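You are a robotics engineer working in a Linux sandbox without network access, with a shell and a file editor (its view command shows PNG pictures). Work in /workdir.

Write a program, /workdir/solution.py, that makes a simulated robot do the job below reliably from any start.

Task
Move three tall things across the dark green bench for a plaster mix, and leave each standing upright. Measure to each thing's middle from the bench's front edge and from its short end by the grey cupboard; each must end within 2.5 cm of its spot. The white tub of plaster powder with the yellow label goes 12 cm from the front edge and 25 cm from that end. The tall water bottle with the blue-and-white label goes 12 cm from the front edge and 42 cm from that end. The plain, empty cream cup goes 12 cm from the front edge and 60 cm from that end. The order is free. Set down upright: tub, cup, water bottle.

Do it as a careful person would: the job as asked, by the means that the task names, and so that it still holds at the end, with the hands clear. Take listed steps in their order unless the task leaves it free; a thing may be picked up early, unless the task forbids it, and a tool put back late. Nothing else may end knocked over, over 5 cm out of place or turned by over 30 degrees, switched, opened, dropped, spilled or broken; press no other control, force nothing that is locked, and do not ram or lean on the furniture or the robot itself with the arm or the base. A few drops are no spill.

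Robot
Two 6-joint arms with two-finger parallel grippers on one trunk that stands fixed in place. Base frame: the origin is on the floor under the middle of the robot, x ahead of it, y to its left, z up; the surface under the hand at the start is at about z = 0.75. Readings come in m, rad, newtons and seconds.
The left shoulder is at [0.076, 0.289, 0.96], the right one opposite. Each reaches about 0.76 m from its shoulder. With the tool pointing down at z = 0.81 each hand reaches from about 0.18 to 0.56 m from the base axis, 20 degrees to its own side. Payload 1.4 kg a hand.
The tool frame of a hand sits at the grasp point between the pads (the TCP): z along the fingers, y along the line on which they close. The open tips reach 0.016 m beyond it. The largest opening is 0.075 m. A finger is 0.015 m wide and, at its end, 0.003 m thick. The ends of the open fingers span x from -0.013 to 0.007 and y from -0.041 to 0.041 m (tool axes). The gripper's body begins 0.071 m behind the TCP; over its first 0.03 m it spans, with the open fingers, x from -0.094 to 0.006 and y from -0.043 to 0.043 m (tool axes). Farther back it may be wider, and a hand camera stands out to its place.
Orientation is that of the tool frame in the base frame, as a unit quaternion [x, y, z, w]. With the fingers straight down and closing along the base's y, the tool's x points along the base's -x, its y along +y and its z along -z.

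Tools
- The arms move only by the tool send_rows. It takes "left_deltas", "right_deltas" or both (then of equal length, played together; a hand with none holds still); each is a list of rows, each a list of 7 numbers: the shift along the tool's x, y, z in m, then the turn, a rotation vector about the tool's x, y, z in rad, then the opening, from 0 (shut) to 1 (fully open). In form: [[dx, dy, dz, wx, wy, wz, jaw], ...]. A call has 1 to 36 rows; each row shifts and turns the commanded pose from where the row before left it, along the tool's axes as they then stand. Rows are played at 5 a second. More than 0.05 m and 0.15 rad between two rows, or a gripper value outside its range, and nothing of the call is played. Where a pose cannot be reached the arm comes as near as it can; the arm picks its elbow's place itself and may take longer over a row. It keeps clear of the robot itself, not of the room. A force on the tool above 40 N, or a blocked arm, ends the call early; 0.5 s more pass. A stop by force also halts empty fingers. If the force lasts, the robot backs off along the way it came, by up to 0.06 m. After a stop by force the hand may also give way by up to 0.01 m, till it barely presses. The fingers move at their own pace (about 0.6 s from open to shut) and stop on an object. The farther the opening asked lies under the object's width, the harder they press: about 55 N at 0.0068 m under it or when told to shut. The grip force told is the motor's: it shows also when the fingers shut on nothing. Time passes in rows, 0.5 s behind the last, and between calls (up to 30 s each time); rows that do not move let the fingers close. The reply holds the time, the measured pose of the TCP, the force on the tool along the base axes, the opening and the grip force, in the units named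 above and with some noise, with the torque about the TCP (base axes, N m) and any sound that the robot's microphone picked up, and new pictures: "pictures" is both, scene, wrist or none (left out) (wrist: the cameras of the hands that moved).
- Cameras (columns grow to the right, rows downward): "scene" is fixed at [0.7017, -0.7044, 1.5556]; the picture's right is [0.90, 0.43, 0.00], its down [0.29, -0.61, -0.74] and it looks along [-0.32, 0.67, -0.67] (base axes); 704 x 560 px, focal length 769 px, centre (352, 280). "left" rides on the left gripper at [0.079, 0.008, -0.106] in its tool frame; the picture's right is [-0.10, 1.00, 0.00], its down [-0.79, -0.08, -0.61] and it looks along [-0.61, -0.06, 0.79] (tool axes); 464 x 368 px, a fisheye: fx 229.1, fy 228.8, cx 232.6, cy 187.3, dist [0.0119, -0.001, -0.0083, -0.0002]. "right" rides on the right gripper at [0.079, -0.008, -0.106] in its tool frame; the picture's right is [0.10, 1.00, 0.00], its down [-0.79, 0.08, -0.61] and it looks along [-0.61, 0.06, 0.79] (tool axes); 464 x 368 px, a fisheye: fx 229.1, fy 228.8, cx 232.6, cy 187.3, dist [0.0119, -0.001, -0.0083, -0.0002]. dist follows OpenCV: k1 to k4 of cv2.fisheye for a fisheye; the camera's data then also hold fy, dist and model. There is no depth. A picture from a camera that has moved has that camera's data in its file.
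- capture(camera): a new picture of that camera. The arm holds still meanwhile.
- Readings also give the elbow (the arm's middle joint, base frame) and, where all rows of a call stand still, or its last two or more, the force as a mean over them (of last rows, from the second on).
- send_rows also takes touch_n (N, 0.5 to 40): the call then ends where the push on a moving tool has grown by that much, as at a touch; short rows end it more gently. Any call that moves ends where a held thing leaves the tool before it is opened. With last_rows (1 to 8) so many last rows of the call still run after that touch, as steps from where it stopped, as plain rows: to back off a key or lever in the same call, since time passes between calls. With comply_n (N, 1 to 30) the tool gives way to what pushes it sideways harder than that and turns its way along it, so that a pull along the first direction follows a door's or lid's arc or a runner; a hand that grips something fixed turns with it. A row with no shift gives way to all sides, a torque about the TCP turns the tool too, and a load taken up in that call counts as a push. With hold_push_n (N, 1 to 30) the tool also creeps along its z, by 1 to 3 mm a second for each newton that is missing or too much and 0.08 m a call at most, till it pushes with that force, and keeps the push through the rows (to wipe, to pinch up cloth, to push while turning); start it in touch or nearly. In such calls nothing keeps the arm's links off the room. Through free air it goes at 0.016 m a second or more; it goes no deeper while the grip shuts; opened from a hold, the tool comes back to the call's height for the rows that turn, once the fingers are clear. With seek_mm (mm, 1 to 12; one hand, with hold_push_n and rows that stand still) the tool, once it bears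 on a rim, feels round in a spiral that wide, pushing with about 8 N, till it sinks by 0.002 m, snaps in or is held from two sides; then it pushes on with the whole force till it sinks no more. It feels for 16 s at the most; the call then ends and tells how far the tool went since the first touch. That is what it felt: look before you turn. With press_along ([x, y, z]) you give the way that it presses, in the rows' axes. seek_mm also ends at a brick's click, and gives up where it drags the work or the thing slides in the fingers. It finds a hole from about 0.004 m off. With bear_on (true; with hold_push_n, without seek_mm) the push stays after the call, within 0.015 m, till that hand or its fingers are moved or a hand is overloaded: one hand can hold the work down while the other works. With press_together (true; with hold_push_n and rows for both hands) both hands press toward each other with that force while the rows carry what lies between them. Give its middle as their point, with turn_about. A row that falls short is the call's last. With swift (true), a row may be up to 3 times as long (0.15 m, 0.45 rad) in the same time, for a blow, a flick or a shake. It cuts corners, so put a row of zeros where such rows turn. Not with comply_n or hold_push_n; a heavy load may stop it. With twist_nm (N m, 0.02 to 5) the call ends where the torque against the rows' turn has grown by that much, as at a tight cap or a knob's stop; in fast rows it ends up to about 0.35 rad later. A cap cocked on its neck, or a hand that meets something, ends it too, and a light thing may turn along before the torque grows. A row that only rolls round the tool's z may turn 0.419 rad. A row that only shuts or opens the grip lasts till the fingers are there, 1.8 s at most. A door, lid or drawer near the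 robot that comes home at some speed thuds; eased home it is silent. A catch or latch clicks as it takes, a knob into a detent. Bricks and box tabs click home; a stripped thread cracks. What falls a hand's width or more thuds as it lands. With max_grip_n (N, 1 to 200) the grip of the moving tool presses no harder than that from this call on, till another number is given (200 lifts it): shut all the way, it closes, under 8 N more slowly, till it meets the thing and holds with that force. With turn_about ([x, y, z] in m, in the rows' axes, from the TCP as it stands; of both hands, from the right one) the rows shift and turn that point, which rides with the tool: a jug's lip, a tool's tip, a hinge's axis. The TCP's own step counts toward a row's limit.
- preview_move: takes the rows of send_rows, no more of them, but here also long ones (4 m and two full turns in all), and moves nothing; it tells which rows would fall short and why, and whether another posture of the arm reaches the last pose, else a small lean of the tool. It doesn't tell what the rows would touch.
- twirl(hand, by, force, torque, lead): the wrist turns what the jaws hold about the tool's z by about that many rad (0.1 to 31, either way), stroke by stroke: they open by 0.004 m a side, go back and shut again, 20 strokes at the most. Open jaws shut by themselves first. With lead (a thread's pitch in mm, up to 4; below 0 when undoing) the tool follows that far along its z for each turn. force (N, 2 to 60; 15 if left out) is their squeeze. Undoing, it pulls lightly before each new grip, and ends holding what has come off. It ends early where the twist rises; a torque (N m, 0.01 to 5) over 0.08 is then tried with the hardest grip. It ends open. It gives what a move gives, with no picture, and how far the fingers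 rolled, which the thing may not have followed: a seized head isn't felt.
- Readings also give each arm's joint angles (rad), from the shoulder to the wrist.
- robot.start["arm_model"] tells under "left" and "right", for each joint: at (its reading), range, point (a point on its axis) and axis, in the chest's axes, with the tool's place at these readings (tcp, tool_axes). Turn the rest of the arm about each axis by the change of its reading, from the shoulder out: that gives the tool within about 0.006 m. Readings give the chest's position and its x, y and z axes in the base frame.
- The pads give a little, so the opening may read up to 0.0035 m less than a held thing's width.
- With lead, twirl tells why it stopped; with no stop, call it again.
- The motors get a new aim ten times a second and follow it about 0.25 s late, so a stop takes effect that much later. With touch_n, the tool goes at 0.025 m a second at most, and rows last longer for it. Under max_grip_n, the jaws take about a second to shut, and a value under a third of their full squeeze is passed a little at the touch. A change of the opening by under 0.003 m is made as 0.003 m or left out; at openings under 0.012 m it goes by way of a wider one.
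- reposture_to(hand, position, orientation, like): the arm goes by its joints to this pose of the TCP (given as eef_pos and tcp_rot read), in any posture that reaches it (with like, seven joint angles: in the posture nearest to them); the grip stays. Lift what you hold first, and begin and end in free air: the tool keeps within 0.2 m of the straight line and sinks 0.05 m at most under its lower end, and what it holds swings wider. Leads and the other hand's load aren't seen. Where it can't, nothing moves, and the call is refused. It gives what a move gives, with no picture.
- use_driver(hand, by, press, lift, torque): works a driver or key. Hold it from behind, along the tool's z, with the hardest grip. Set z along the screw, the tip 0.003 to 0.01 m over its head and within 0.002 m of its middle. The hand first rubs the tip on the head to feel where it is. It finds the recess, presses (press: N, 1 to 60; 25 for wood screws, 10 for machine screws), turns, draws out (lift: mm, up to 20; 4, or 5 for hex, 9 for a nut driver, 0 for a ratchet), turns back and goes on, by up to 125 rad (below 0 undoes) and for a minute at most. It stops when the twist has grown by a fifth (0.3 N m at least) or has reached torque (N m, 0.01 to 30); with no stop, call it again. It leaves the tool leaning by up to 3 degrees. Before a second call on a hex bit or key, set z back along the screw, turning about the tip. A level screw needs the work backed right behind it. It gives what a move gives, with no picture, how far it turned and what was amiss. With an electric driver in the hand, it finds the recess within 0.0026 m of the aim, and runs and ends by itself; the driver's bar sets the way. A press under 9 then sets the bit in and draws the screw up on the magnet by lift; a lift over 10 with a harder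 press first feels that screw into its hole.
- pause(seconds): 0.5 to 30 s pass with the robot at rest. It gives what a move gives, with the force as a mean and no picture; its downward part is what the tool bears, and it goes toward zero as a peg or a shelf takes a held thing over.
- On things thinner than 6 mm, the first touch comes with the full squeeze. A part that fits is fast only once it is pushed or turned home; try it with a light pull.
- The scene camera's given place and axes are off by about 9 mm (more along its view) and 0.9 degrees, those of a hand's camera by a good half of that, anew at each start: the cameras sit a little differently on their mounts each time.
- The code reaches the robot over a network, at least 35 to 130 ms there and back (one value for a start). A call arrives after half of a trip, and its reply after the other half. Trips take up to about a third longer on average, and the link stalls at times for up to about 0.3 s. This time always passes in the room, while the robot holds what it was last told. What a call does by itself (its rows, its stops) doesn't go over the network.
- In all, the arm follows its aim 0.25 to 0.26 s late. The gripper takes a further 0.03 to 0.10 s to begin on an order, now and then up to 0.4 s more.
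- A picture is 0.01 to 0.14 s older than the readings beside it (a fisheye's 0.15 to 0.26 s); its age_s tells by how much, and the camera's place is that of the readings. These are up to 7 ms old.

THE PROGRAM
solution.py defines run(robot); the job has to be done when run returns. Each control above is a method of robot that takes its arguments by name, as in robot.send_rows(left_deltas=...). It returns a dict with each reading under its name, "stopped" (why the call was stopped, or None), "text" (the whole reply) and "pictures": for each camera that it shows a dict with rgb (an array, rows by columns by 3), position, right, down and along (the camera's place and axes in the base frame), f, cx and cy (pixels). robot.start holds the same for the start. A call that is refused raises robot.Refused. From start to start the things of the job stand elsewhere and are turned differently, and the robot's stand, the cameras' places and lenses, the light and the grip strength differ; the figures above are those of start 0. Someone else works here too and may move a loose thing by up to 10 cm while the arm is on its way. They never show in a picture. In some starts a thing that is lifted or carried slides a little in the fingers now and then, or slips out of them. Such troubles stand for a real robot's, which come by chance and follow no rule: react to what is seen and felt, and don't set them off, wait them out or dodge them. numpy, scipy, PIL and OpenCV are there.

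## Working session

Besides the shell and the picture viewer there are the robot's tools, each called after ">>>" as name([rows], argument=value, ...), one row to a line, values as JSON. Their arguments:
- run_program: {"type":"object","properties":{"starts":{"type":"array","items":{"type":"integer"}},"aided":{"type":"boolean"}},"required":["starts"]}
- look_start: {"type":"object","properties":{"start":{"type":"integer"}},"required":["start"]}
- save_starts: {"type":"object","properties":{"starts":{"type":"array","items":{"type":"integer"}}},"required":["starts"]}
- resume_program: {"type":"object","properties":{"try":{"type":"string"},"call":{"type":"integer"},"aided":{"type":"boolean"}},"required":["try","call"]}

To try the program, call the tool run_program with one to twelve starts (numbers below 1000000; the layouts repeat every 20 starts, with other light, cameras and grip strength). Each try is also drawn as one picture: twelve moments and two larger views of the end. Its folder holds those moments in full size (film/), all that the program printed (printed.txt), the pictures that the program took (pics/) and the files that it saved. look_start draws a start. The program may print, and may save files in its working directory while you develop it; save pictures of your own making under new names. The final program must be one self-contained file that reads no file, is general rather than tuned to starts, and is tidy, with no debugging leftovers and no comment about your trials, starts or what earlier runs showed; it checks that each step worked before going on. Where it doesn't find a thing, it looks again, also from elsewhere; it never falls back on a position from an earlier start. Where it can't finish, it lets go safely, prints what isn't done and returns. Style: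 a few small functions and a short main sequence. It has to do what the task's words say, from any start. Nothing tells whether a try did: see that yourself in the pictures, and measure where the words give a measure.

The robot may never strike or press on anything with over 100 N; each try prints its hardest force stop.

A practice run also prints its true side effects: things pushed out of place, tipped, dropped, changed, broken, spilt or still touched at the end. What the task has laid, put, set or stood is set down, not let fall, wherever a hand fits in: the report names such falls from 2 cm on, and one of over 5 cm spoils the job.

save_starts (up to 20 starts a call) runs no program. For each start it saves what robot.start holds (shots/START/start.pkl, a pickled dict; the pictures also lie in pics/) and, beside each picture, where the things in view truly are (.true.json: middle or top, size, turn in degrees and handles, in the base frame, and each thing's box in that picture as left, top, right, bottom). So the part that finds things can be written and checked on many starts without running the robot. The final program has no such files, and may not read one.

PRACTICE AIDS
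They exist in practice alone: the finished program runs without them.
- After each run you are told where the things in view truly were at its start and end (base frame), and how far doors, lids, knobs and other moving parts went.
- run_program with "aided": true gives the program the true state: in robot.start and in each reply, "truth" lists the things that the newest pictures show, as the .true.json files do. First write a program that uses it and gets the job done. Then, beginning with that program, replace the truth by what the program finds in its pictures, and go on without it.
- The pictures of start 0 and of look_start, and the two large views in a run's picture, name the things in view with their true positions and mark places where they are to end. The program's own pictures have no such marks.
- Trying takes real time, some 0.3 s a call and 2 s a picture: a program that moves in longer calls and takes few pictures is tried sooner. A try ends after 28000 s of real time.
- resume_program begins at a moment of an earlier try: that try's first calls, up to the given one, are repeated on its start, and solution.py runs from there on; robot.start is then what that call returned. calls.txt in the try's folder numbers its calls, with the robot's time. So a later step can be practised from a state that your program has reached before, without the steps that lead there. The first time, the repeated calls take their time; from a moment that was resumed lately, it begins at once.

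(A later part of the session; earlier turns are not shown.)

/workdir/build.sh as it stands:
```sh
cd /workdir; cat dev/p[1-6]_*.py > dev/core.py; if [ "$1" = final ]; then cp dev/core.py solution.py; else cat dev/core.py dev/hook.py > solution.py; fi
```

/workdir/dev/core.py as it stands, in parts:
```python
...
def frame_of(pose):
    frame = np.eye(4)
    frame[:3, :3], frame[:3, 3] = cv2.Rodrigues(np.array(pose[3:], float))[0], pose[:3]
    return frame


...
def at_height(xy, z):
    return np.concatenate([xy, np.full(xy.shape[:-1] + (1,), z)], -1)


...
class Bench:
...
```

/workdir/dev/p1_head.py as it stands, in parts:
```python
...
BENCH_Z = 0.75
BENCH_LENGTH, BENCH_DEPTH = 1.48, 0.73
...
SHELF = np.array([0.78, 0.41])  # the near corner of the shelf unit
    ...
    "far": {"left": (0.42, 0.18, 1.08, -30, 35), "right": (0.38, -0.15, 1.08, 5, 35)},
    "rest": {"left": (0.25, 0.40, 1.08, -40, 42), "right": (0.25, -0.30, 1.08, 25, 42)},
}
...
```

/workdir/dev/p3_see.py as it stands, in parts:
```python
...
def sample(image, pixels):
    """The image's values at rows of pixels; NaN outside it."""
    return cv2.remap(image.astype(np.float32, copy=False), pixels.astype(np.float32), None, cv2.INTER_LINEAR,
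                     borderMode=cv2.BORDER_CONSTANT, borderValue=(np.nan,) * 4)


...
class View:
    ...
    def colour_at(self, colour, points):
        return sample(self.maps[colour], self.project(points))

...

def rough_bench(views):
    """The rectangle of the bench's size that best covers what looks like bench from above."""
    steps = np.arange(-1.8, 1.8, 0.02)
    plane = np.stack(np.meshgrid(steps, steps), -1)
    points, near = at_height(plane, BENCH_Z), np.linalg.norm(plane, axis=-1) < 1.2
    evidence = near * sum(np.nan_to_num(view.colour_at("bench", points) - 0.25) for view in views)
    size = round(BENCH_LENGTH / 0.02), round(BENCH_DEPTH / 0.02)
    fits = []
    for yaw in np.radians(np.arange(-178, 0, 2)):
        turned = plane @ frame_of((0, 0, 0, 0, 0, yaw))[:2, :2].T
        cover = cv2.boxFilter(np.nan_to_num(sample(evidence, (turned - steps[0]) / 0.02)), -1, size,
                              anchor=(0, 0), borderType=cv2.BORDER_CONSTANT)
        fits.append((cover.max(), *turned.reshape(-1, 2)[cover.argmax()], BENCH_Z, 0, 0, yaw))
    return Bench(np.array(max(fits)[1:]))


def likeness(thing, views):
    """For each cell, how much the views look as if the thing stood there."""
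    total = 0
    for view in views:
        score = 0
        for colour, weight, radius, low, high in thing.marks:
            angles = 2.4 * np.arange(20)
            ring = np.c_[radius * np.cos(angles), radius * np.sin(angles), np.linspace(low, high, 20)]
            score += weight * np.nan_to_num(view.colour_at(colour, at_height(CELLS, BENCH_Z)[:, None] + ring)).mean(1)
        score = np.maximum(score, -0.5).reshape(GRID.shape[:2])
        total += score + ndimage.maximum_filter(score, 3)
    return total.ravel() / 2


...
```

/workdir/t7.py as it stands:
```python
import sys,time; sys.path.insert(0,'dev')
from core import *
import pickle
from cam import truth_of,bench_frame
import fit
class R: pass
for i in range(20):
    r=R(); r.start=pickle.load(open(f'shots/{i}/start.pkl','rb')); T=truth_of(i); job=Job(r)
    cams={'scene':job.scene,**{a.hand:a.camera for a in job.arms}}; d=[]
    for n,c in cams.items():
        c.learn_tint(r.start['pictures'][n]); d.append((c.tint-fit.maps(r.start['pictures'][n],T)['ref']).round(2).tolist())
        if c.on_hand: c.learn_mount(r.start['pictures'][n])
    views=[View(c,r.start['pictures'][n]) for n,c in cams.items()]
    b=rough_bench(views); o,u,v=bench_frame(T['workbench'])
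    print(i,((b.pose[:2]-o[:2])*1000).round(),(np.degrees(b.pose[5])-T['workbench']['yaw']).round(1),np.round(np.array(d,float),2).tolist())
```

```bash
cd /workdir; python3 - <<'E'
s=open('dev/p3_see.py').read()
a=s.index('def rough_bench'); b=s.index('def likeness')
s=s[:a]+'''def rough_bench(views):
    """The bench-sized rectangle before the robot that takes in the most green, and little else left of the shelf."""
    step, edge = 0.02, -1.8
    plane = np.stack(np.meshgrid(*[np.arange(edge, -edge, step)] * 2), -1)
    seen = np.array([view.colour_at("bench", at_height(plane, BENCH_Z)) for view in views])
    near = np.linalg.norm(plane, axis=-1) < 1.2
    green, other = near * np.nansum(seen, 0), near * np.nansum(1 - seen, 0)
    facing = (plane[..., 0] < -0.1) & (plane[..., 0] > -1.3) & (plane[..., 1] > 0)

    def covered(image, turned, length):
        image = np.nan_to_num(sample(image, (turned - edge) / step))
        return cv2.boxFilter(image, -1, (round(length / step), round(BENCH_DEPTH / step)), anchor=(0, 0),
                             normalize=False, borderType=cv2.BORDER_CONSTANT)

    fits = []
    for yaw in np.radians(np.arange(-178, 0, 2)):
        turned = plane @ frame_of((0, 0, 0, 0, 0, yaw))[:2, :2].T
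        score = facing * (covered(green, turned, BENCH_LENGTH) - 0.25 * covered(other, turned, SHELF[0]))
        fits.append((score.max(), *turned.reshape(-1, 2)[score.argmax()], BENCH_Z, 0, 0, yaw))
    return Bench(np.array(max(fits)[1:]))


'''+s[b:]
open('dev/p3_see.py','w').write(s)
s=open('dev/p1_head.py').read()
s=s.replace('(0.25, 0.40, 1.08, -40, 42)','(0.30, 0.40, 1.07, -28, 42)').replace('(0.25, -0.30, 1.08, 25, 42)','(0.26, -0.29, 1.07, 25, 42)')
open('dev/p1_head.py','w').write(s)
E
sh build.sh; python3 t7.py | cut -d'[' -f1-2 | tr '\n' ';'; echo; python3 t6.py
```

```text
0 [ 16. 302.] -2.0 ;1 [-77.  -8.] 4.0 ;2 [  0. 330.] 0.0 ;3 [10. 70.] 0.0 ;4 [ 14. 292.] -2.0 ;5 [-10. 330.] 0.0 ;6 [10. 20.] 0.0 ;7 [-10.  10.] 0.0 ;8 [ 48. 336.] -4.0 ;9 [ 0. 60.] 0.0 ;10 [ 15. 312.] -2.0 ;11 [  0. 320.] 0.0 ;12 [332. 386.] 3.0 ;13 [-10. 210.] 0.0 ;14 [257. 445.] 9.0 ;15 [ 10. 120.] 0.0 ;16 [ 10. -10.] 0.0 ;17 [-10. 240.] 0.0 ;18 [-10.  50.] 0.0 ;19 [  0. 320.] 0.0 ;
left near True [ 0.0043 -0.1458  0.      1.7044  1.3603  1.4693 -0.4207]
left far True [ 0.2847  0.0778  0.      1.4127  1.0536  1.4347 -0.1969]
left rest True [-0.6761 -0.2534  0.      1.7534  1.3     0.9087 -1.0464]
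right near True [ 0.3366 -0.1371  0.      1.6983  1.3402  1.5258 -0.1816]
right far True [ 0.5068 -0.0029  0.      1.4919  1.0836  1.8066  0.3503]
right rest True [-0.1783 -0.6465  0.      1.9978  1.1561  1.1747 -0.4831]
0 the bench's edges are not in sight
1 3.1 [0. 2.] 0.1 [[-0.0, 1.0], [-2.0, 2.0], [-1.0, -0.0]]
2 the bottle is not in sight
3 the tub is not seen standing upright
4 the bench's edges are not in sight
5 the bench's edges are not in sight
6 2.8 [4. 2.] -0.5 [[4.0, 1.0], [3.0, 3.0], [3.0, 1.0]]
7 the tub is not seen standing upright
8 the bench's edges are not in sight
9 3.1 [-2. -6.] 0.0 [[-3.0, 1.0], [-5.0, 4.0], [-4.0, 0.0]]
10 the bench's edges are not in sight
11 the bench's edges are not in sight
12 the bottle is not in sight
13 the tub is not seen standing upright
14 the bench's edges are not in sight
15 the tub is not seen standing upright
16 the tub is not seen standing upright
17 the bench's edges are not in sight
18 the tub is not seen standing upright
19 the bench's edges are not in sight
```

```bash
cd /workdir; ls; ls dev; wc -l dev/p*.py; cat dev/build.sh; cat dev/p1_head.py dev/p2_geo.py
```

```text
build.sh
dev
kin0.py
pics
runs
shots
solution.py
start0
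summary.py
t1.py
t2.py
t3.py
t4.py
t5.py
t6.py
t7.py
t_ik.py
v
base.py
cam.py
core.py
exp1.py
fit.py
hook.py
p1_head.py
p2_geo.py
p3_see.py
p4_arm.py
p5_plan.py
p6_main.py
   59 dev/p1_head.py
  144 dev/p2_geo.py
  234 dev/p3_see.py
   84 dev/p4_arm.py
  172 dev/p5_plan.py
  157 dev/p6_main.py
  850 total
"""Stand the plaster tub, the water bottle and the cup on their spots along the bench's front edge.

All cameras are aligned with the bench's edges, and the things are found by colour and outline.
Each thing is gripped under the eye of the hand's camera (tub and cup by the rim, the bottle by
its cap), carried just above the bench round whatever is in the way, set down and measured anew.
Lengths are in m and angles in rad; a pose is a shift and a rotation vector, a frame is 4 x 4.
"""
from dataclasses import dataclass, field, replace
from functools import cache
from itertools import product

import cv2
import numpy as np
from scipy import ndimage
from scipy.optimize import least_squares
from scipy.sparse import csr_matrix
from scipy.sparse.csgraph import dijkstra
from scipy.spatial.transform import Rotation

# The bench's own axes: x from the cupboard end along the front edge, y from that edge to the back.
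BENCH_Z = 0.75
BENCH_LENGTH, BENCH_DEPTH = 1.48, 0.73
SEAM = 0.27                     # the joint in the bench top
SHELF = np.array([0.78, 0.41])  # the near corner of the shelf unit
CLUTTER_TOP = BENCH_Z + 0.1     # bowl, scale and the like stay under this
TRAVEL_Z = BENCH_Z + 0.25       # a hand that keeps above this clears the bottle

CLOSE_ENOUGH = 0.016            # leaves room for measuring error within the 0.025 allowed
HOVER = 0.05                    # height over the grip from which the hand takes aim
MAX_MOVES = 14

CELL = 0.01
GRID = np.stack(np.meshgrid(np.arange(0.1, 1.0, CELL), np.arange(-0.6, 0.6, CELL), indexing="ij"), -1)
CELLS = GRID.reshape(-1, 2)

SIDES = {"left": 1, "right": -1}
# Where the hands look over the bench from (x, y, z, heading and tilt in degrees). They wait at "rest".
LOOKOUTS = {
    "near": {"left": (0.30, 0.30, 1.04, -25, 14), "right": (0.29, -0.22, 1.04, 30, 14)},
    "far": {"left": (0.42, 0.18, 1.08, -30, 35), "right": (0.38, -0.15, 1.08, 5, 35)},
    "rest": {"left": (0.30, 0.40, 1.07, -28, 42), "right": (0.26, -0.29, 1.07, 25, 42)},
}
# The hand and wrist as balls (x, y, z, radius) in the tool's axes.
HAND_BALLS = np.array([
    [-0.003, 0.025, 0.003, 0.014], [-0.003, -0.025, 0.003, 0.014],
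    [-0.015, 0.03, -0.035, 0.026], [-0.015, -0.03, -0.035, 0.026],
    [-0.02, 0.04, -0.075, 0.032], [-0.02, -0.04, -0.075, 0.032],
    [-0.07, 0.035, -0.075, 0.032], [-0.07, -0.035, -0.075, 0.032],
    [0.082, 0, -0.11, 0.022], [0.04, 0, -0.12, 0.02],
    [-0.044, 0, -0.14, 0.04], [-0.11, 0, -0.166, 0.05], [-0.044, 0, -0.24, 0.05]])
# The two sides of an open finger as the hand's camera sees them, in the tool's axes.
FINGER_OUTER = np.array([[6, 40.5, 11.4], [6, 44.9, -12.2], [6, 52.2, -29.9], [6, 57.6, -42.8]]) / 1000
FINGER_INNER = np.array([[1.2, 37.5, 17.6], [-10.7, 37.5, 10.7], [-21.8, 37.5, -4.1], [-30.9, 37.5, -18.4]]) / 1000


class Mishap(Exception):
    """A step did not work out."""


# ---------------------------------------------------------------- geometry

def frame_of(pose):
    frame = np.eye(4)
    frame[:3, :3], frame[:3, 3] = cv2.Rodrigues(np.array(pose[3:], float))[0], pose[:3]
    return frame


def pose_of(frame):
    return np.r_[frame[:3, 3], Rotation.from_matrix(frame[:3, :3]).as_rotvec()]


def placed(frame, points):
    return points @ frame[:3, :3].T + frame[:3, 3]


def shifted(frames, by):
    frames = np.array(frames)
    frames[..., :3, 3] += by
    return frames


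def at_height(xy, z):
    return np.concatenate([xy, np.full(xy.shape[:-1] + (1,), z)], -1)


def tool_frames(positions, headings, tilt, lean=0.0):
    """Tool frames with the fingers raised by tilt from straight down, towards each heading."""
    angles = np.stack(np.broadcast_arrays(headings, lean, np.pi - tilt), -1)
    frames = np.tile(np.eye(4), angles.shape[:-1] + (1, 1))
    frames[..., :3, :3] = Rotation.from_euler("ZXY", angles).as_matrix()
    frames[..., :3, 3] = positions
    return frames


def ramp(values, zero, one):
    return np.clip((values - zero) / (one - zero), 0, 1)


def cell_at(xy):
    index = np.rint((xy - CELLS[0]) / CELL).astype(int)
    return np.ravel_multi_index((index[..., 0], index[..., 1]), GRID.shape[:2], mode="clip")


# ---------------------------------------------------------------- bodies and their outlines
# An outline holds three rows of points: on it, a little further along it, and a little inside it.

def straight_outline(start, end, inward, count):
    points = np.linspace(start, end, count)
    return np.array([points, points + 0.001 * np.subtract(end, start), points + 0.001 * np.array(inward)])


@dataclass(eq=False)
class Bench:
    pose: np.ndarray

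    def outlines(self, _eye):
        yield "top", straight_outline((0.02, 0, 0), (1.2, 0, 0), (0, 1, 0), 70)
        yield "top", straight_outline((0, 0.02, 0), (0, 0.7, 0), (1, 0, 0), 50)
        yield "top", straight_outline((0.02, BENCH_DEPTH, 0), (0.7, BENCH_DEPTH, 0), (0, -1, 0), 30)
        yield "line", straight_outline((0.02, SEAM, 0), (0.75, SEAM, 0), (0, 1, 0), 40)

    def measure(self, xy):
        """Distances from the cupboard end and from the front edge."""
        return (xy - self.pose[:2]) @ frame_of(self.pose)[:2, :2]

    def point(self, measures):
        return self.pose[:2] + frame_of(self.pose)[:2, :2] @ measures

    def inside(self, xy):
        """How far within the bench's edges."""
        measures = self.measure(xy)
        return np.minimum(measures, (BENCH_LENGTH, BENCH_DEPTH) - measures).min(-1)

    def from_shelf(self, xy):
        return np.linalg.norm(np.maximum(SHELF - self.measure(xy), 0), axis=-1)


@dataclass(eq=False)
class Fingers:
    pose: np.ndarray

    def outlines(self, _eye):
        sides = ((FINGER_OUTER, -1), (FINGER_INNER, 1))
        for sign, (corners, inward) in product((1, -1), sides):
            corners = corners * (1, sign, 1)
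            pieces = [straight_outline(a, b, (0, sign * inward, 0), 6) for a, b in zip(corners, corners[1:])]
            yield "shade", np.concatenate(pieces, 1)


@dataclass(eq=False)
class Thing:
    name: str
    spot: tuple         # from the cupboard end, from the front edge
    radius: float
    height: float
    colour: str         # of the part whose outline is traced
    part: tuple         # that part: its lower and upper height, and its radius at each
    marks: tuple        # rings of colour that tell it: colour, weight, radius, lower and upper height
    grip: tuple         # distance from the axis, height, lean of the wall
    jaw: float          # opening before the grip
    tilts: tuple        # of the fingers, in degrees from straight down
    lift: float         # carrying height
    pose: np.ndarray = field(default_factory=lambda: np.zeros(6))

    def outlines(self, eye):
        low, high, r_low, r_high = self.part

        def wall(angle, share):
            radius = r_low + (r_high - r_low) * share
            return np.c_[radius * np.cos(angle), radius * np.sin(angle), low + (high - low) * share]

        at_eye = r_low + (r_high - r_low) * (eye[2] - low) / (high - low)
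        half = np.arccos(np.clip(at_eye / np.hypot(*eye[:2]), -1, 1))
        steps, ones = np.linspace(0.08, 0.92, 14), np.ones(14)
        near, far = half * (2 * steps - 1), half + 2 * (np.pi - half) * steps
        arcs = np.r_[far if eye[2] > high else near, near if eye[2] > low else far]
        angle = np.arctan2(eye[1], eye[0]) + np.r_[arcs, half * ones, -half * ones]
        share, on_arc = np.r_[ones, 0 * ones, steps, steps], np.arange(56) < 28
        points = wall(angle, share)
        along = wall(angle + 0.02 * on_arc, share + 0.02 * ~on_arc)
        yield self.colour, np.array([points, along, points + 0.02 * ((0, 0, (low + high) / 2) - points)])


def things_of_the_job():
    return [
        Thing("tub", spot=(0.25, 0.12), radius=0.046, height=0.09,
              colour="pale", part=(0, 0.09, 0.040, 0.0458),
              marks=(("pale", 1, 0.034, 0.01, 0.085), ("bench", -2, 0.034, 0.01, 0.085),
                     ("yellow", 1.5, 0.03, 0.01, 0.05), ("bench", 0.6, 0.07, 0, 0.09)),
              grip=(0.042, 0.073, 0.064), jaw=0.6, tilts=(20, 30, 40, 50, 58), lift=0.02),
        Thing("bottle", spot=(0.42, 0.12), radius=0.033, height=0.216,
              colour="blue", part=(0.1965, 0.215, 0.0151, 0.0151),
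              marks=(("blue", 1.2, 0.006, 0.2, 0.212), ("bench", -0.5, 0.02, 0.08, 0.11),
                     ("blue", 1, 0.025, 0.07, 0.12)),
              grip=(0, 0.203, 0), jaw=1.0, tilts=(45, 55, 65, 75, 85), lift=0.016),
        Thing("cup", spot=(0.60, 0.12), radius=0.034, height=0.095,
              colour="pale", part=(0, 0.095, 0.0297, 0.033),
              marks=(("pale", 1, 0.022, 0.01, 0.09), ("bench", -2, 0.022, 0.01, 0.09),
                     ("yellow", -1.5, 0.022, 0.01, 0.05), ("bench", 0.8, 0.055, 0, 0.095)),
              grip=(0.029, 0.078, 0.035), jaw=0.55, tilts=(20, 30, 40, 50), lift=0.02),
    ]

cat: dev/build.sh: No such file or directory
```

```bash
cd /workdir; cat dev/p3_see.py
```

```text
# ---------------------------------------------------------------- seeing

def camera_frame(picture):
    axes = np.array([picture[key] for key in ("right", "down", "along")]).T
    return frame_of(np.r_[picture["position"], Rotation.from_matrix(axes).as_rotvec()])


def tints(rgb):
    """Red over green, blue over green, and brightness, as logarithms."""
    red, green, blue = np.log(cv2.GaussianBlur(rgb.astype(np.float32), (0, 0), 1) + 4).transpose(2, 0, 1)
    return np.dstack([red - green, blue - green, green])


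def colour_maps(rgb, bench_tint):
    """For each colour, how much each pixel has of it (0 to 1), judged against the bench's green."""
    red, blue, light = (tints(rgb) - bench_tint).transpose(2, 0, 1)
    green, lit = ramp(np.hypot(red, 0.7 * blue), 0.10, 0.03), ramp(light, -0.9, -0.6)
    return {
        "bench": green * ramp(light, -1.4, -1.0),
        "top": green * lit,
        "pale": ramp(red, 0.02, 0.11) * ramp(red, 0.45, 0.3) * lit,
        "yellow": ramp(blue, -0.1, -0.22) * ramp(red, 0.02, 0.1) * ramp(red, 0.35, 0.25) * lit,
        "blue": ramp(blue, 0.1, 0.4),
        "shade": -1.5 * light,
        "rgb": cv2.GaussianBlur(rgb.astype(np.float32), (0, 0), 0.7),
    }


def pixels_of(picture, points):
    """Where points, given in the camera's axes, lie in the picture."""
    aside = np.hypot(points[..., 0], points[..., 1]) + 1e-12
    angle = np.arctan2(aside, points[..., 2])
    seen = np.minimum(angle, 1.3)
    if "dist" in picture:
        radius = seen * np.polyval([*picture["dist"][::-1], 1], seen ** 2)
    else:
        radius = np.tan(seen)
    focal = np.array([picture["f"], picture.get("fy", picture["f"])])
    return (picture["cx"], picture["cy"]) + focal * points[..., :2] * ((radius + angle - seen) / aside)[..., None]


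def sample(image, pixels):
    """The image's values at rows of pixels; NaN outside it."""
    return cv2.remap(image.astype(np.float32, copy=False), pixels.astype(np.float32), None, cv2.INTER_LINEAR,
                     borderMode=cv2.BORDER_CONSTANT, borderValue=(np.nan,) * 4)


class Camera:
    """A camera on a carrier (a tool, or the room). Its pose is the error in the carrier's told place."""

    def __init__(self, name, picture, carrier=None):
        self.name, self.pose, self.tint = name, np.zeros(6), None
        self.on_hand = carrier is not None
        self.told_mount = np.linalg.inv(carrier) @ camera_frame(picture) if self.on_hand else np.eye(4)
        self.mount = self.told_mount
        self.spread = np.repeat((0.005, 0.04) if self.on_hand else (0.007, 0.011), 3)

    def learn_tint(self, picture):
        """The bench's colour: the commonest greenish tint among what lies at its height within reach."""
        points = placed(np.linalg.inv(camera_frame(picture)), at_height(GRID[15:60, 25:95], BENCH_Z))
        seen = sample(tints(picture["rgb"]), pixels_of(picture, points)).reshape(-1, 3)
        seen = seen[(seen[:, 0] > -0.35) & (seen[:, 2] > np.log(45))]
        if len(seen) < 50:
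            raise Mishap(f"the {self.name} camera does not see the bench")
        self.tint = np.median(seen[seen[:, 0] <= np.quantile(seen[:, 0], 0.4)], 0)
        for _ in range(3):
            self.tint = np.median(seen[np.hypot(*(seen - self.tint).T[:2]) < 0.05], 0)

    def learn_mount(self, picture):
        """Find how the camera really sits on its hand, from where it sees the open fingers."""
        view = View(self, picture, masked=False)
        view.carrier, self.pose = np.eye(4), np.zeros(6)
        support = align([view], [Fingers(np.zeros(6))], {view: np.repeat((0.005, 0.005), 3)}, (24, 14, 8, 4, 3))
        if min(support.values()) < 6:
            raise Mishap(f"the {self.name} camera does not make out its fingers")
        self.mount = view.frame()

    def blind(self, picture, opening):
        """The pixels that the lens's rim and the camera's own hand take up."""
        rows, columns = np.indices(picture["rgb"].shape[:2])
        blind = (np.hypot(columns - picture["cx"], rows - picture["cy"]) > 1.08 * picture["f"]).astype(np.uint8)
        finger = np.vstack([FINGER_INNER, (-0.06, 0.0375, -0.06), (0.006, 0.07, -0.06), FINGER_OUTER[::-1]])
        finger[:, 1] -= (0.075 - opening) / 2
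        body = np.array([(-0.05, y, -0.055) for y in np.linspace(-0.08, 0.08, 5)] + [(0, 0.07, -0.17), (0, -0.07, -0.17)])
        for part in (finger, finger * (1, -1, 1), body):
            corners = pixels_of(picture, placed(np.linalg.inv(self.mount), part))
            cv2.fillPoly(blind, [np.rint(corners).astype(np.int32)], 1)
        return cv2.dilate(blind, np.ones((7, 7))) > 0


class View:
    """A picture, sorted into colours. Its pose is its own small error on top of its camera's."""

    def __init__(self, camera, picture, opening=0.075, masked=True):
        self.camera, self.picture, self.pose = camera, picture, np.zeros(6)
        self.carrier = camera_frame(picture) @ np.linalg.inv(camera.told_mount)
        self.spread = np.repeat((0.002, 0.008) if camera.on_hand else 0.0, 3 if camera.on_hand else 6)
        self.maps = colour_maps(picture["rgb"], camera.tint)
        if camera.on_hand and masked:
            blind = camera.blind(picture, opening)
            for image in self.maps.values():
                image[blind] = np.nan

    def frame(self):
        return self.carrier @ frame_of(self.camera.pose + self.pose) @ self.camera.mount

    def project(self, points, frame=np.eye(4)):
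        return pixels_of(self.picture, placed(np.linalg.inv(self.frame()) @ frame, points))

    def colour_at(self, colour, points):
        return sample(self.maps[colour], self.project(points))

    def trace(self, colour, outline, frame, reach):
        """Seek the outline within reach pixels across it: its points, where they show, and its normals."""
        pixels, along, inward = self.project(outline, frame)
        normals = (along - pixels)[:, ::-1] * (1, -1)
        normals /= np.linalg.norm(normals, axis=1, keepdims=True) + 1e-12
        normals *= -np.sign(np.sum((inward - pixels) * normals, 1))[:, None]
        offsets = np.arange(-reach - 3, reach + 3.1, 0.5)
        across = pixels[:, None] + offsets[:, None] * normals[:, None]
        rgb, offsets = sample(self.maps["rgb"], across), offsets[6:-6]
        if colour == "line":
            light, bench = np.log(rgb[..., 1] + 1), sample(self.maps["bench"], across)
            dip = 12 * (np.minimum(light[:, :-12], light[:, 12:]) - light[:, 6:-6])
            step, sharpness = np.minimum(dip, 1.5) * np.minimum(bench[:, :-12], bench[:, 12:]), np.maximum(dip, 0)
        else:
            amount = sample(self.maps[colour], across)
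            step, sharpness = amount[:, :-12] - amount[:, 12:], np.linalg.norm(rgb[:, 7:-5] - rgb[:, 5:-7], axis=2)
        step = np.nan_to_num(step)
        best = np.argmax(cv2.blur(step, (7, 1)) - 0.1 * (offsets / reach) ** 2, 1)
        found = step[np.arange(len(best)), best] > 0.5
        weights = (abs(offsets - offsets[best, None]) <= 2.5) * np.nan_to_num(sharpness) ** 4 + 1e-12
        edge = pixels + normals * (weights @ offsets / weights.sum(1))[:, None]
        return outline[0, found], edge[found], normals[found]


def align(views, bodies, spreads, reaches):
    """Adjust the poses in spreads (owner: how far each part may be off) till the bodies' outlines lie
    on the edges in the views. Returns how many points bear out each (body, number of its outline)."""
    free = {owner: np.flatnonzero(spread) for owner, spread in spreads.items()}
    scale = np.concatenate([np.asarray(spreads[owner])[parts] for owner, parts in free.items()])
    values = np.concatenate([owner.pose[parts] for owner, parts in free.items()])
    expected = np.concatenate([owner.pose[parts] * (owner in bodies) for owner, parts in free.items()])

    def adopt(values):
        for owner, parts in free.items():
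            owner.pose[parts], values = values[:len(parts)], values[len(parts):]

    def misses(view, body, points, edge, normals):
        return np.sum((view.project(points, frame_of(body.pose)) - edge) * normals, 1)

    def strain(values, traces, slack):
        adopt(values)
        miss = np.concatenate([misses(*pair, *found) for pair, found in traces.items()]) / slack
        return np.r_[np.sign(miss) * np.sqrt(np.log1p(miss ** 2)), (values - expected) / scale]

    def trace_all(view, body, reach):
        frame = frame_of(body.pose)
        eye = (np.linalg.inv(frame) @ view.frame())[:3, 3]
        return [view.trace(colour, outline, frame, reach) for colour, outline in body.outlines(eye)]

    for reach in reaches:
        traces = {pair: [np.concatenate(part) for part in zip(*trace_all(*pair, reach))]
                  for pair in product(views, bodies)}
        values = least_squares(strain, values, x_scale=0.01, max_nfev=7, args=(traces, reach / 5)).x
        adopt(values)
    support = {}
    for view, body in product(views, bodies):
        for number, found in enumerate(trace_all(view, body, reaches[-1])):
            support[body, number] = support.get((body, number), 0) + np.sum(abs(misses(view, body, *found)) < 1.2)
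    return support


def rough_bench(views):
    """The bench-sized rectangle before the robot that takes in the most green, and little else left of the shelf."""
    step, edge = 0.02, -1.8
    plane = np.stack(np.meshgrid(*[np.arange(edge, -edge, step)] * 2), -1)
    seen = np.array([view.colour_at("bench", at_height(plane, BENCH_Z)) for view in views])
    near = np.linalg.norm(plane, axis=-1) < 1.2
    green, other = near * np.nansum(seen, 0), near * np.nansum(1 - seen, 0)
    facing = (plane[..., 0] < -0.1) & (plane[..., 0] > -1.3) & (plane[..., 1] > 0)

    def covered(image, turned, length):
        image = np.nan_to_num(sample(image, (turned - edge) / step))
        return cv2.boxFilter(image, -1, (round(length / step), round(BENCH_DEPTH / step)), anchor=(0, 0),
                             normalize=False, borderType=cv2.BORDER_CONSTANT)

    fits = []
    for yaw in np.radians(np.arange(-178, 0, 2)):
        turned = plane @ frame_of((0, 0, 0, 0, 0, yaw))[:2, :2].T
        score = facing * (covered(green, turned, BENCH_LENGTH) - 0.25 * covered(other, turned, SHELF[0]))
        fits.append((score.max(), *turned.reshape(-1, 2)[score.argmax()], BENCH_Z, 0, 0, yaw))
    return Bench(np.array(max(fits)[1:]))


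def likeness(thing, views):
    """For each cell, how much the views look as if the thing stood there."""
    total = 0
    for view in views:
        score = 0
        for colour, weight, radius, low, high in thing.marks:
            angles = 2.4 * np.arange(20)
            ring = np.c_[radius * np.cos(angles), radius * np.sin(angles), np.linspace(low, high, 20)]
            score += weight * np.nan_to_num(view.colour_at(colour, at_height(CELLS, BENCH_Z)[:, None] + ring)).mean(1)
        score = np.maximum(score, -0.5).reshape(GRID.shape[:2])
        total += score + ndimage.maximum_filter(score, 3)
    return total.ravel() / 2


def behind(thing, view, points):
    """Whether the view's lines of sight through these points meet the thing."""
    eye = view.frame()[:3, 3]
    slope = (points - eye)[..., :2] / (points - eye)[..., 2:]
    foot = eye[:2] + slope * (BENCH_Z - eye[2]) - thing.pose[:2]
    rise = np.clip(-np.sum(foot * slope, -1) / np.sum(slope ** 2, -1), 0, thing.height)
    return np.linalg.norm(foot + slope * rise[..., None], axis=-1) < thing.radius + 0.012


def bare_cells(views, height=0.0):
    points = at_height(GRID, BENCH_Z + height)
    return np.any([view.colour_at("bench", points) > 0.6 for view in views], 0)


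def cluttered_cells(views, things):
    """Cells that no view shows as bare, unless one of the job's things accounts for that."""
    clutter = np.zeros(GRID.shape[:2], bool)
    for height in (0, 0.06):
        points = at_height(GRID, BENCH_Z + height)
        covered = [(view.colour_at("bench", points) < 0.4) & ~np.any([behind(t, view, points) for t in things], 0)
                   for view in views]
        clutter |= np.any(covered, 0) & ~bare_cells(views, height)
    return ndimage.binary_opening(clutter, np.ones((2, 2)))
```

```bash
cd /workdir; cat dev/p4_arm.py dev/p5_plan.py
```

```text
# ---------------------------------------------------------------- moving

class Arm:
    """One arm. Frames are the tool's true ones: the reading, corrected by what its camera has shown."""

    def __init__(self, robot, hand):
        self.robot, self.hand, self.reading, self.jaw = robot, hand, robot.start, 1.0
        self.base = np.array([0.06, 0.3 * SIDES[hand]])
        self.camera = Camera(hand, robot.start["pictures"][hand], self.told_frame())

    def told_frame(self):
        turn = Rotation.from_quat(self.reading[f"{self.hand}_tcp_rot"]).as_rotvec()
        return frame_of(np.r_[self.reading[f"{self.hand}_eef_pos"], turn])

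    def frame(self):
        return self.told_frame() @ frame_of(self.camera.pose)

    def opening(self):
        return self.reading[f"{self.hand}_opening"]

    def reaches(self, frames):
        """Whether the arm gets to these frames with its elbow and wrist short of their ends."""
        frames = frames @ np.linalg.inv(frame_of(self.camera.pose))
        fingers = frames[..., :3, 2]
        wrist = (frames @ (-0.044, 0, -0.1663, 1))[..., :3] - (*self.base, 0.96)
        out = np.hypot(wrist[..., 0], wrist[..., 1])
        pitch = np.arctan2(-fingers[..., 2], np.sum(fingers[..., :2] * wrist[..., :2], -1) / out)
        ahead, up = out - 0.02 - 0.074 * np.cos(pitch), wrist[..., 2] + 0.074 * np.sin(pitch)
        span = np.hypot(ahead, up)
        bend = np.arccos(np.clip((0.2522 ** 2 + span ** 2 - 0.264 ** 2) / (2 * 0.2522 * span), -1, 1))
        wrist_angle = pitch + np.arctan2(up, ahead) - bend - 0.24
        return (span > 0.11) & (span < 0.506) & (abs(wrist_angle) < 1.46) & (wrist[..., 0] > 0.03)

    def overhead(self, frame):
        """The frame raised till the whole hand clears the things, and drawn back into reach."""
        lowest = np.min(placed(frame, HAND_BALLS[:, :3])[:, 2] - HAND_BALLS[:, 3])
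        raised = shifted(frame, (0, 0, max(TRAVEL_Z - lowest, 0)))
        back = np.r_[self.base - frame[:2, 3], 0]
        options = np.array([shifted(raised, share * back) for share in np.arange(0, 0.3, 0.01)])
        return options[np.argmax(self.reaches(options))]

    def send(self, rows, **options):
        for first in range(0, len(rows), 36):
            deltas = [[*map(float, row), self.jaw] for row in rows[first:first + 36]]
            self.reading = self.robot.send_rows(**{f"{self.hand}_deltas": deltas}, pictures="none", **options)
            if self.reading["stopped"] and "touch_n" not in options:
                raise Mishap(f"the {self.hand} arm stopped: {self.reading['stopped']}")

    def move(self, *targets, step=0.035, **options):
        """Go through these frames in straight lines, by at most step a row."""
        rows, now = [], self.told_frame()
        for target in targets:
            target = target @ np.linalg.inv(frame_of(self.camera.pose))
            shift, turn = np.split(pose_of(np.linalg.inv(now) @ target), 2)
            count = int(max(np.linalg.norm(shift) / step, np.linalg.norm(turn) / 0.1)) + 1
            for done in range(count):
                rows.append(np.r_[Rotation.from_rotvec(-turn * done / count).apply(shift), turn] / count)
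            now = target
        self.send(rows, **options)

    def off(self, target):
        return np.linalg.norm(self.frame()[:3, 3] - target[:3, 3])

    def settle(self, target, within=0.0015):
        """Make up for sag and friction till the tool is at the target."""
        for _ in range(5):
            if self.off(target) < within:
                return
            self.move(target, step=0.012)
        if self.off(target) > within + 0.008:
            raise Mishap(f"the {self.hand} hand stays {self.off(target):.3f} m off its aim")

    def set_jaw(self, jaw, rows=3):
        self.jaw = jaw
        self.send(np.zeros((rows, 6)))

    def lookout(self, name):
        *position, heading, tilt = LOOKOUTS[name][self.hand]
        return tool_frames(position, np.radians(heading), np.radians(tilt))

    def look(self):
        return View(self.camera, self.robot.capture(camera=self.hand)["pictures"][self.hand], self.opening())


# ---------------------------------------------------------------- planning

@dataclass
class Grip:
    """A way to hold a thing: the hand points away from its arm's base, turned by swing."""
    thing: Thing
    arm: Arm
    tilt: float
    swing: float
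    side: int

    def frames(self, xy, z=BENCH_Z):
        """The tool's frames for the thing standing at xy, with its foot at z."""
        aside, height, lean = self.thing.grip
        heading = np.arctan2(*(xy - self.arm.base).T[::-1]) + self.swing
        left = np.stack([-np.sin(heading), np.cos(heading)], -1)
        return tool_frames(at_height(xy + self.side * aside * left, z + height), heading, self.tilt, -self.side * lean)


@dataclass
class Move:
    cost: float
    grip: Grip
    route: np.ndarray


def crowding(gap):
    """The cost per metre of passing with this much room."""
    return np.exp(np.minimum((0.03 - gap) / 0.006, 12))


def grid_links():
    index = np.arange(len(CELLS)).reshape(GRID.shape[:2])
    pairs = [(index[:-1], index[1:]), (index[:, :-1], index[:, 1:]),
             (index[:-1, :-1], index[1:, 1:]), (index[:-1, 1:], index[1:, :-1])]
    first, second = (np.concatenate([cells.ravel() for cells in ends]) for ends in zip(*pairs))
    return first, second, np.linalg.norm(CELLS[first] - CELLS[second], axis=1)


class Planner:
    """Finds the order, grips and routes that keep the things and the hand furthest from everything."""

    def __init__(self, arms, bench, things, clutter):
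        self.arms, self.bench, self.things, self.links = arms, bench, things, grid_links()
        clutter = clutter & (bench.inside(GRID) > 0.025)
        self.from_clutter = ndimage.distance_transform_edt(~clutter).ravel() * CELL - CELL / 2
        self.spots = {thing: bench.point(thing.spot) for thing in things}

    def thing_gap(self, thing, xy, others):
        gaps = [self.from_clutter[cell_at(xy)], self.bench.from_shelf(xy), self.bench.inside(xy) + 0.01]
        gaps += [np.linalg.norm(xy - place, axis=-1) - other.radius for other, place in others]
        return np.min(gaps, 0) - thing.radius

    def hand_gap(self, arm, frames, others):
        balls = HAND_BALLS[:, :3] @ frames[:, :3, :3].transpose(0, 2, 1) + frames[:, None, :3, 3]
        forearm = balls[:, -1:] + np.array([[0.2], [0.4]]) * ((*arm.base, 1.1) - balls[:, -1:])
        balls, radii = np.concatenate([balls, forearm], 1), np.r_[HAND_BALLS[:, 3], 0.04, 0.04]
        xy, z = balls[..., :2], balls[..., 2]

        def to_column(distance, above):
            return np.hypot(np.maximum(distance, 0), np.maximum(above, 0))

        idle = next(other for other in self.arms if other is not arm).lookout("rest")
        gaps = [z - BENCH_Z, self.bench.from_shelf(xy), to_column(xy[..., 0] - 0.14, z - 0.92),
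                to_column(self.from_clutter[cell_at(xy)], z - CLUTTER_TOP),
                np.linalg.norm(balls - placed(idle, np.array((-0.03, 0, -0.09))), axis=-1) - 0.12]
        gaps += [to_column(np.linalg.norm(xy - place, axis=-1) - other.radius, z - BENCH_Z - other.height)
                 for other, place in others]
        return (np.min(gaps, 0) - radii).min(1)

    def descent_cost(self, grip, xy, others):
        """The cost of the hand's way between overhead and its grip on the thing at xy."""
        frame = grip.frames(xy)
        hover = shifted(frame, (0, 0, HOVER))
        way = np.concatenate([[frame], np.linspace(hover, grip.arm.overhead(hover), 4)])
        if not grip.arm.reaches(way).all():
            return np.inf
        return 0.03 * crowding(self.hand_gap(grip.arm, way, others)).sum()

    def grips(self, thing):
        sides = (1, -1) if thing.grip[0] else (0,)
        for arm, tilt, swing, side in product(self.arms, thing.tilts, (0, -25, 25), sides):
            yield Grip(thing, arm, np.radians(tilt), np.radians(swing), side), 0.004 * (tilt + abs(swing))

    def carries(self, thing, xy, others):
        """For each grip on the thing at xy: the cost of carrying it to each cell, and the way back."""
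        first, second, length = self.links
        on_bench = np.flatnonzero(self.bench.inside(CELLS) > thing.radius)
        room = crowding(self.thing_gap(thing, CELLS, others))
        for grip, awkward in self.grips(thing):
            fixed = awkward + self.descent_cost(grip, xy, others)
            if fixed > 50:
                continue
            frames = grip.frames(CELLS[on_bench], BENCH_Z + thing.lift / 2)
            within = grip.arm.reaches(frames)
            cells, toll = on_bench[within], np.full(len(CELLS), np.inf)
            toll[cells] = 1 + room[cells] + crowding(self.hand_gap(grip.arm, frames[within], others))
            weights = length * (toll[first] + toll[second]) / 2
            usable = np.isfinite(weights)
            graph = csr_matrix((weights[usable], (first[usable], second[usable])), shape=(len(CELLS),) * 2)
            costs, previous = dijkstra(graph, directed=False, indices=int(cell_at(xy)), return_predecessors=True)
            yield grip, fixed + costs, previous

    def best_move(self, carries, start, end, others):
        options = [(costs[cell_at(end)] + self.descent_cost(grip, end, others), grip, previous)
                   for grip, costs, previous in carries]
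        cost, grip, previous = min(options, key=lambda option: option[0], default=(np.inf, None, None))
        if np.isinf(cost):
            return Move(cost, None, np.array([start, end]))
        cells = [cell_at(end)]
        while previous[cells[-1]] >= 0:
            cells.append(previous[cells[-1]])
        route = ndimage.uniform_filter1d(CELLS[cells[::-1]], 3, axis=0, mode="nearest")
        return Move(cost, grip, np.vstack([start, route[2:-2:2], end]))

    def bring(self, thing, places):
        """The moves that bring one thing to its spot: one, or two with a change of grip between."""
        others = [(other, place) for other, place in places.items() if other is not thing]
        start, spot = places[thing], self.spots[thing]
        outward = list(self.carries(thing, start, others))
        direct = self.best_move(outward, start, spot, others)
        if direct.cost < 2.5 or not outward:
            return [direct]
        inward = list(self.carries(thing, spot, others))
        if not inward:
            return [direct]
        both = sum(np.min([costs for _, costs, _ in ways], 0) for ways in (outward, inward))
        both += 0.1 * crowding(self.thing_gap(thing, CELLS, others) - 0.02)
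        relays = [[direct]]
        for cell in np.argsort(both)[:400:20]:
            first, last = self.best_move(outward, start, CELLS[cell], others), self.best_move(inward, spot, CELLS[cell], others)
            relays.append([first, Move(last.cost + 1, last.grip, last.route[::-1])])
        return min(relays, key=total_cost)

    def park(self, thing, places):
        """A move that takes a thing out of the way of the others and of their spots."""
        others = [(other, place) for other, place in places.items() if other is not thing]
        ways = [(other, point) for other, place in others for point in np.linspace(place, self.spots[other], 12)]
        outward = list(self.carries(thing, places[thing], others))
        costs = np.min([costs for _, costs, _ in outward] or [np.zeros(len(CELLS))], 0)
        cell = np.argmin(costs + 0.01 * crowding(self.thing_gap(thing, CELLS, ways) - 0.03))
        return self.best_move(outward, places[thing], CELLS[cell], others)

    def best_order(self, todo, places):
        @cache
        def moves_of(thing, done):
            return self.bring(thing, {**places, **{other: self.spots[other] for other in done}})

        def finish(done):
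            options = [moves_of(thing, done) + finish(done | {thing}) for thing in todo if thing not in done]
            return min(options, key=total_cost, default=[])

        return finish(frozenset())

    def next_move(self, todo):
        places = {thing: thing.pose[:2].copy() for thing in self.things}
        plans = [self.best_order(todo, places)]
        if total_cost(plans[0]) > 12:
            for thing in self.things:
                aside = self.park(thing, places)
                if aside.cost < 6 and np.linalg.norm(aside.route[-1] - aside.route[0]) > 0.03:
                    plans.append([aside] + self.best_order([*dict.fromkeys([*todo, thing])], {**places, thing: aside.route[-1]}))
        move = min(plans, key=total_cost)[0]
        if move.cost > 60:
            raise Mishap("there is no clear way to move anything")
        return move


def total_cost(moves):
    return sum(min(move.cost, 1000) * (1 - 0.01 * number) for number, move in enumerate(moves))
```

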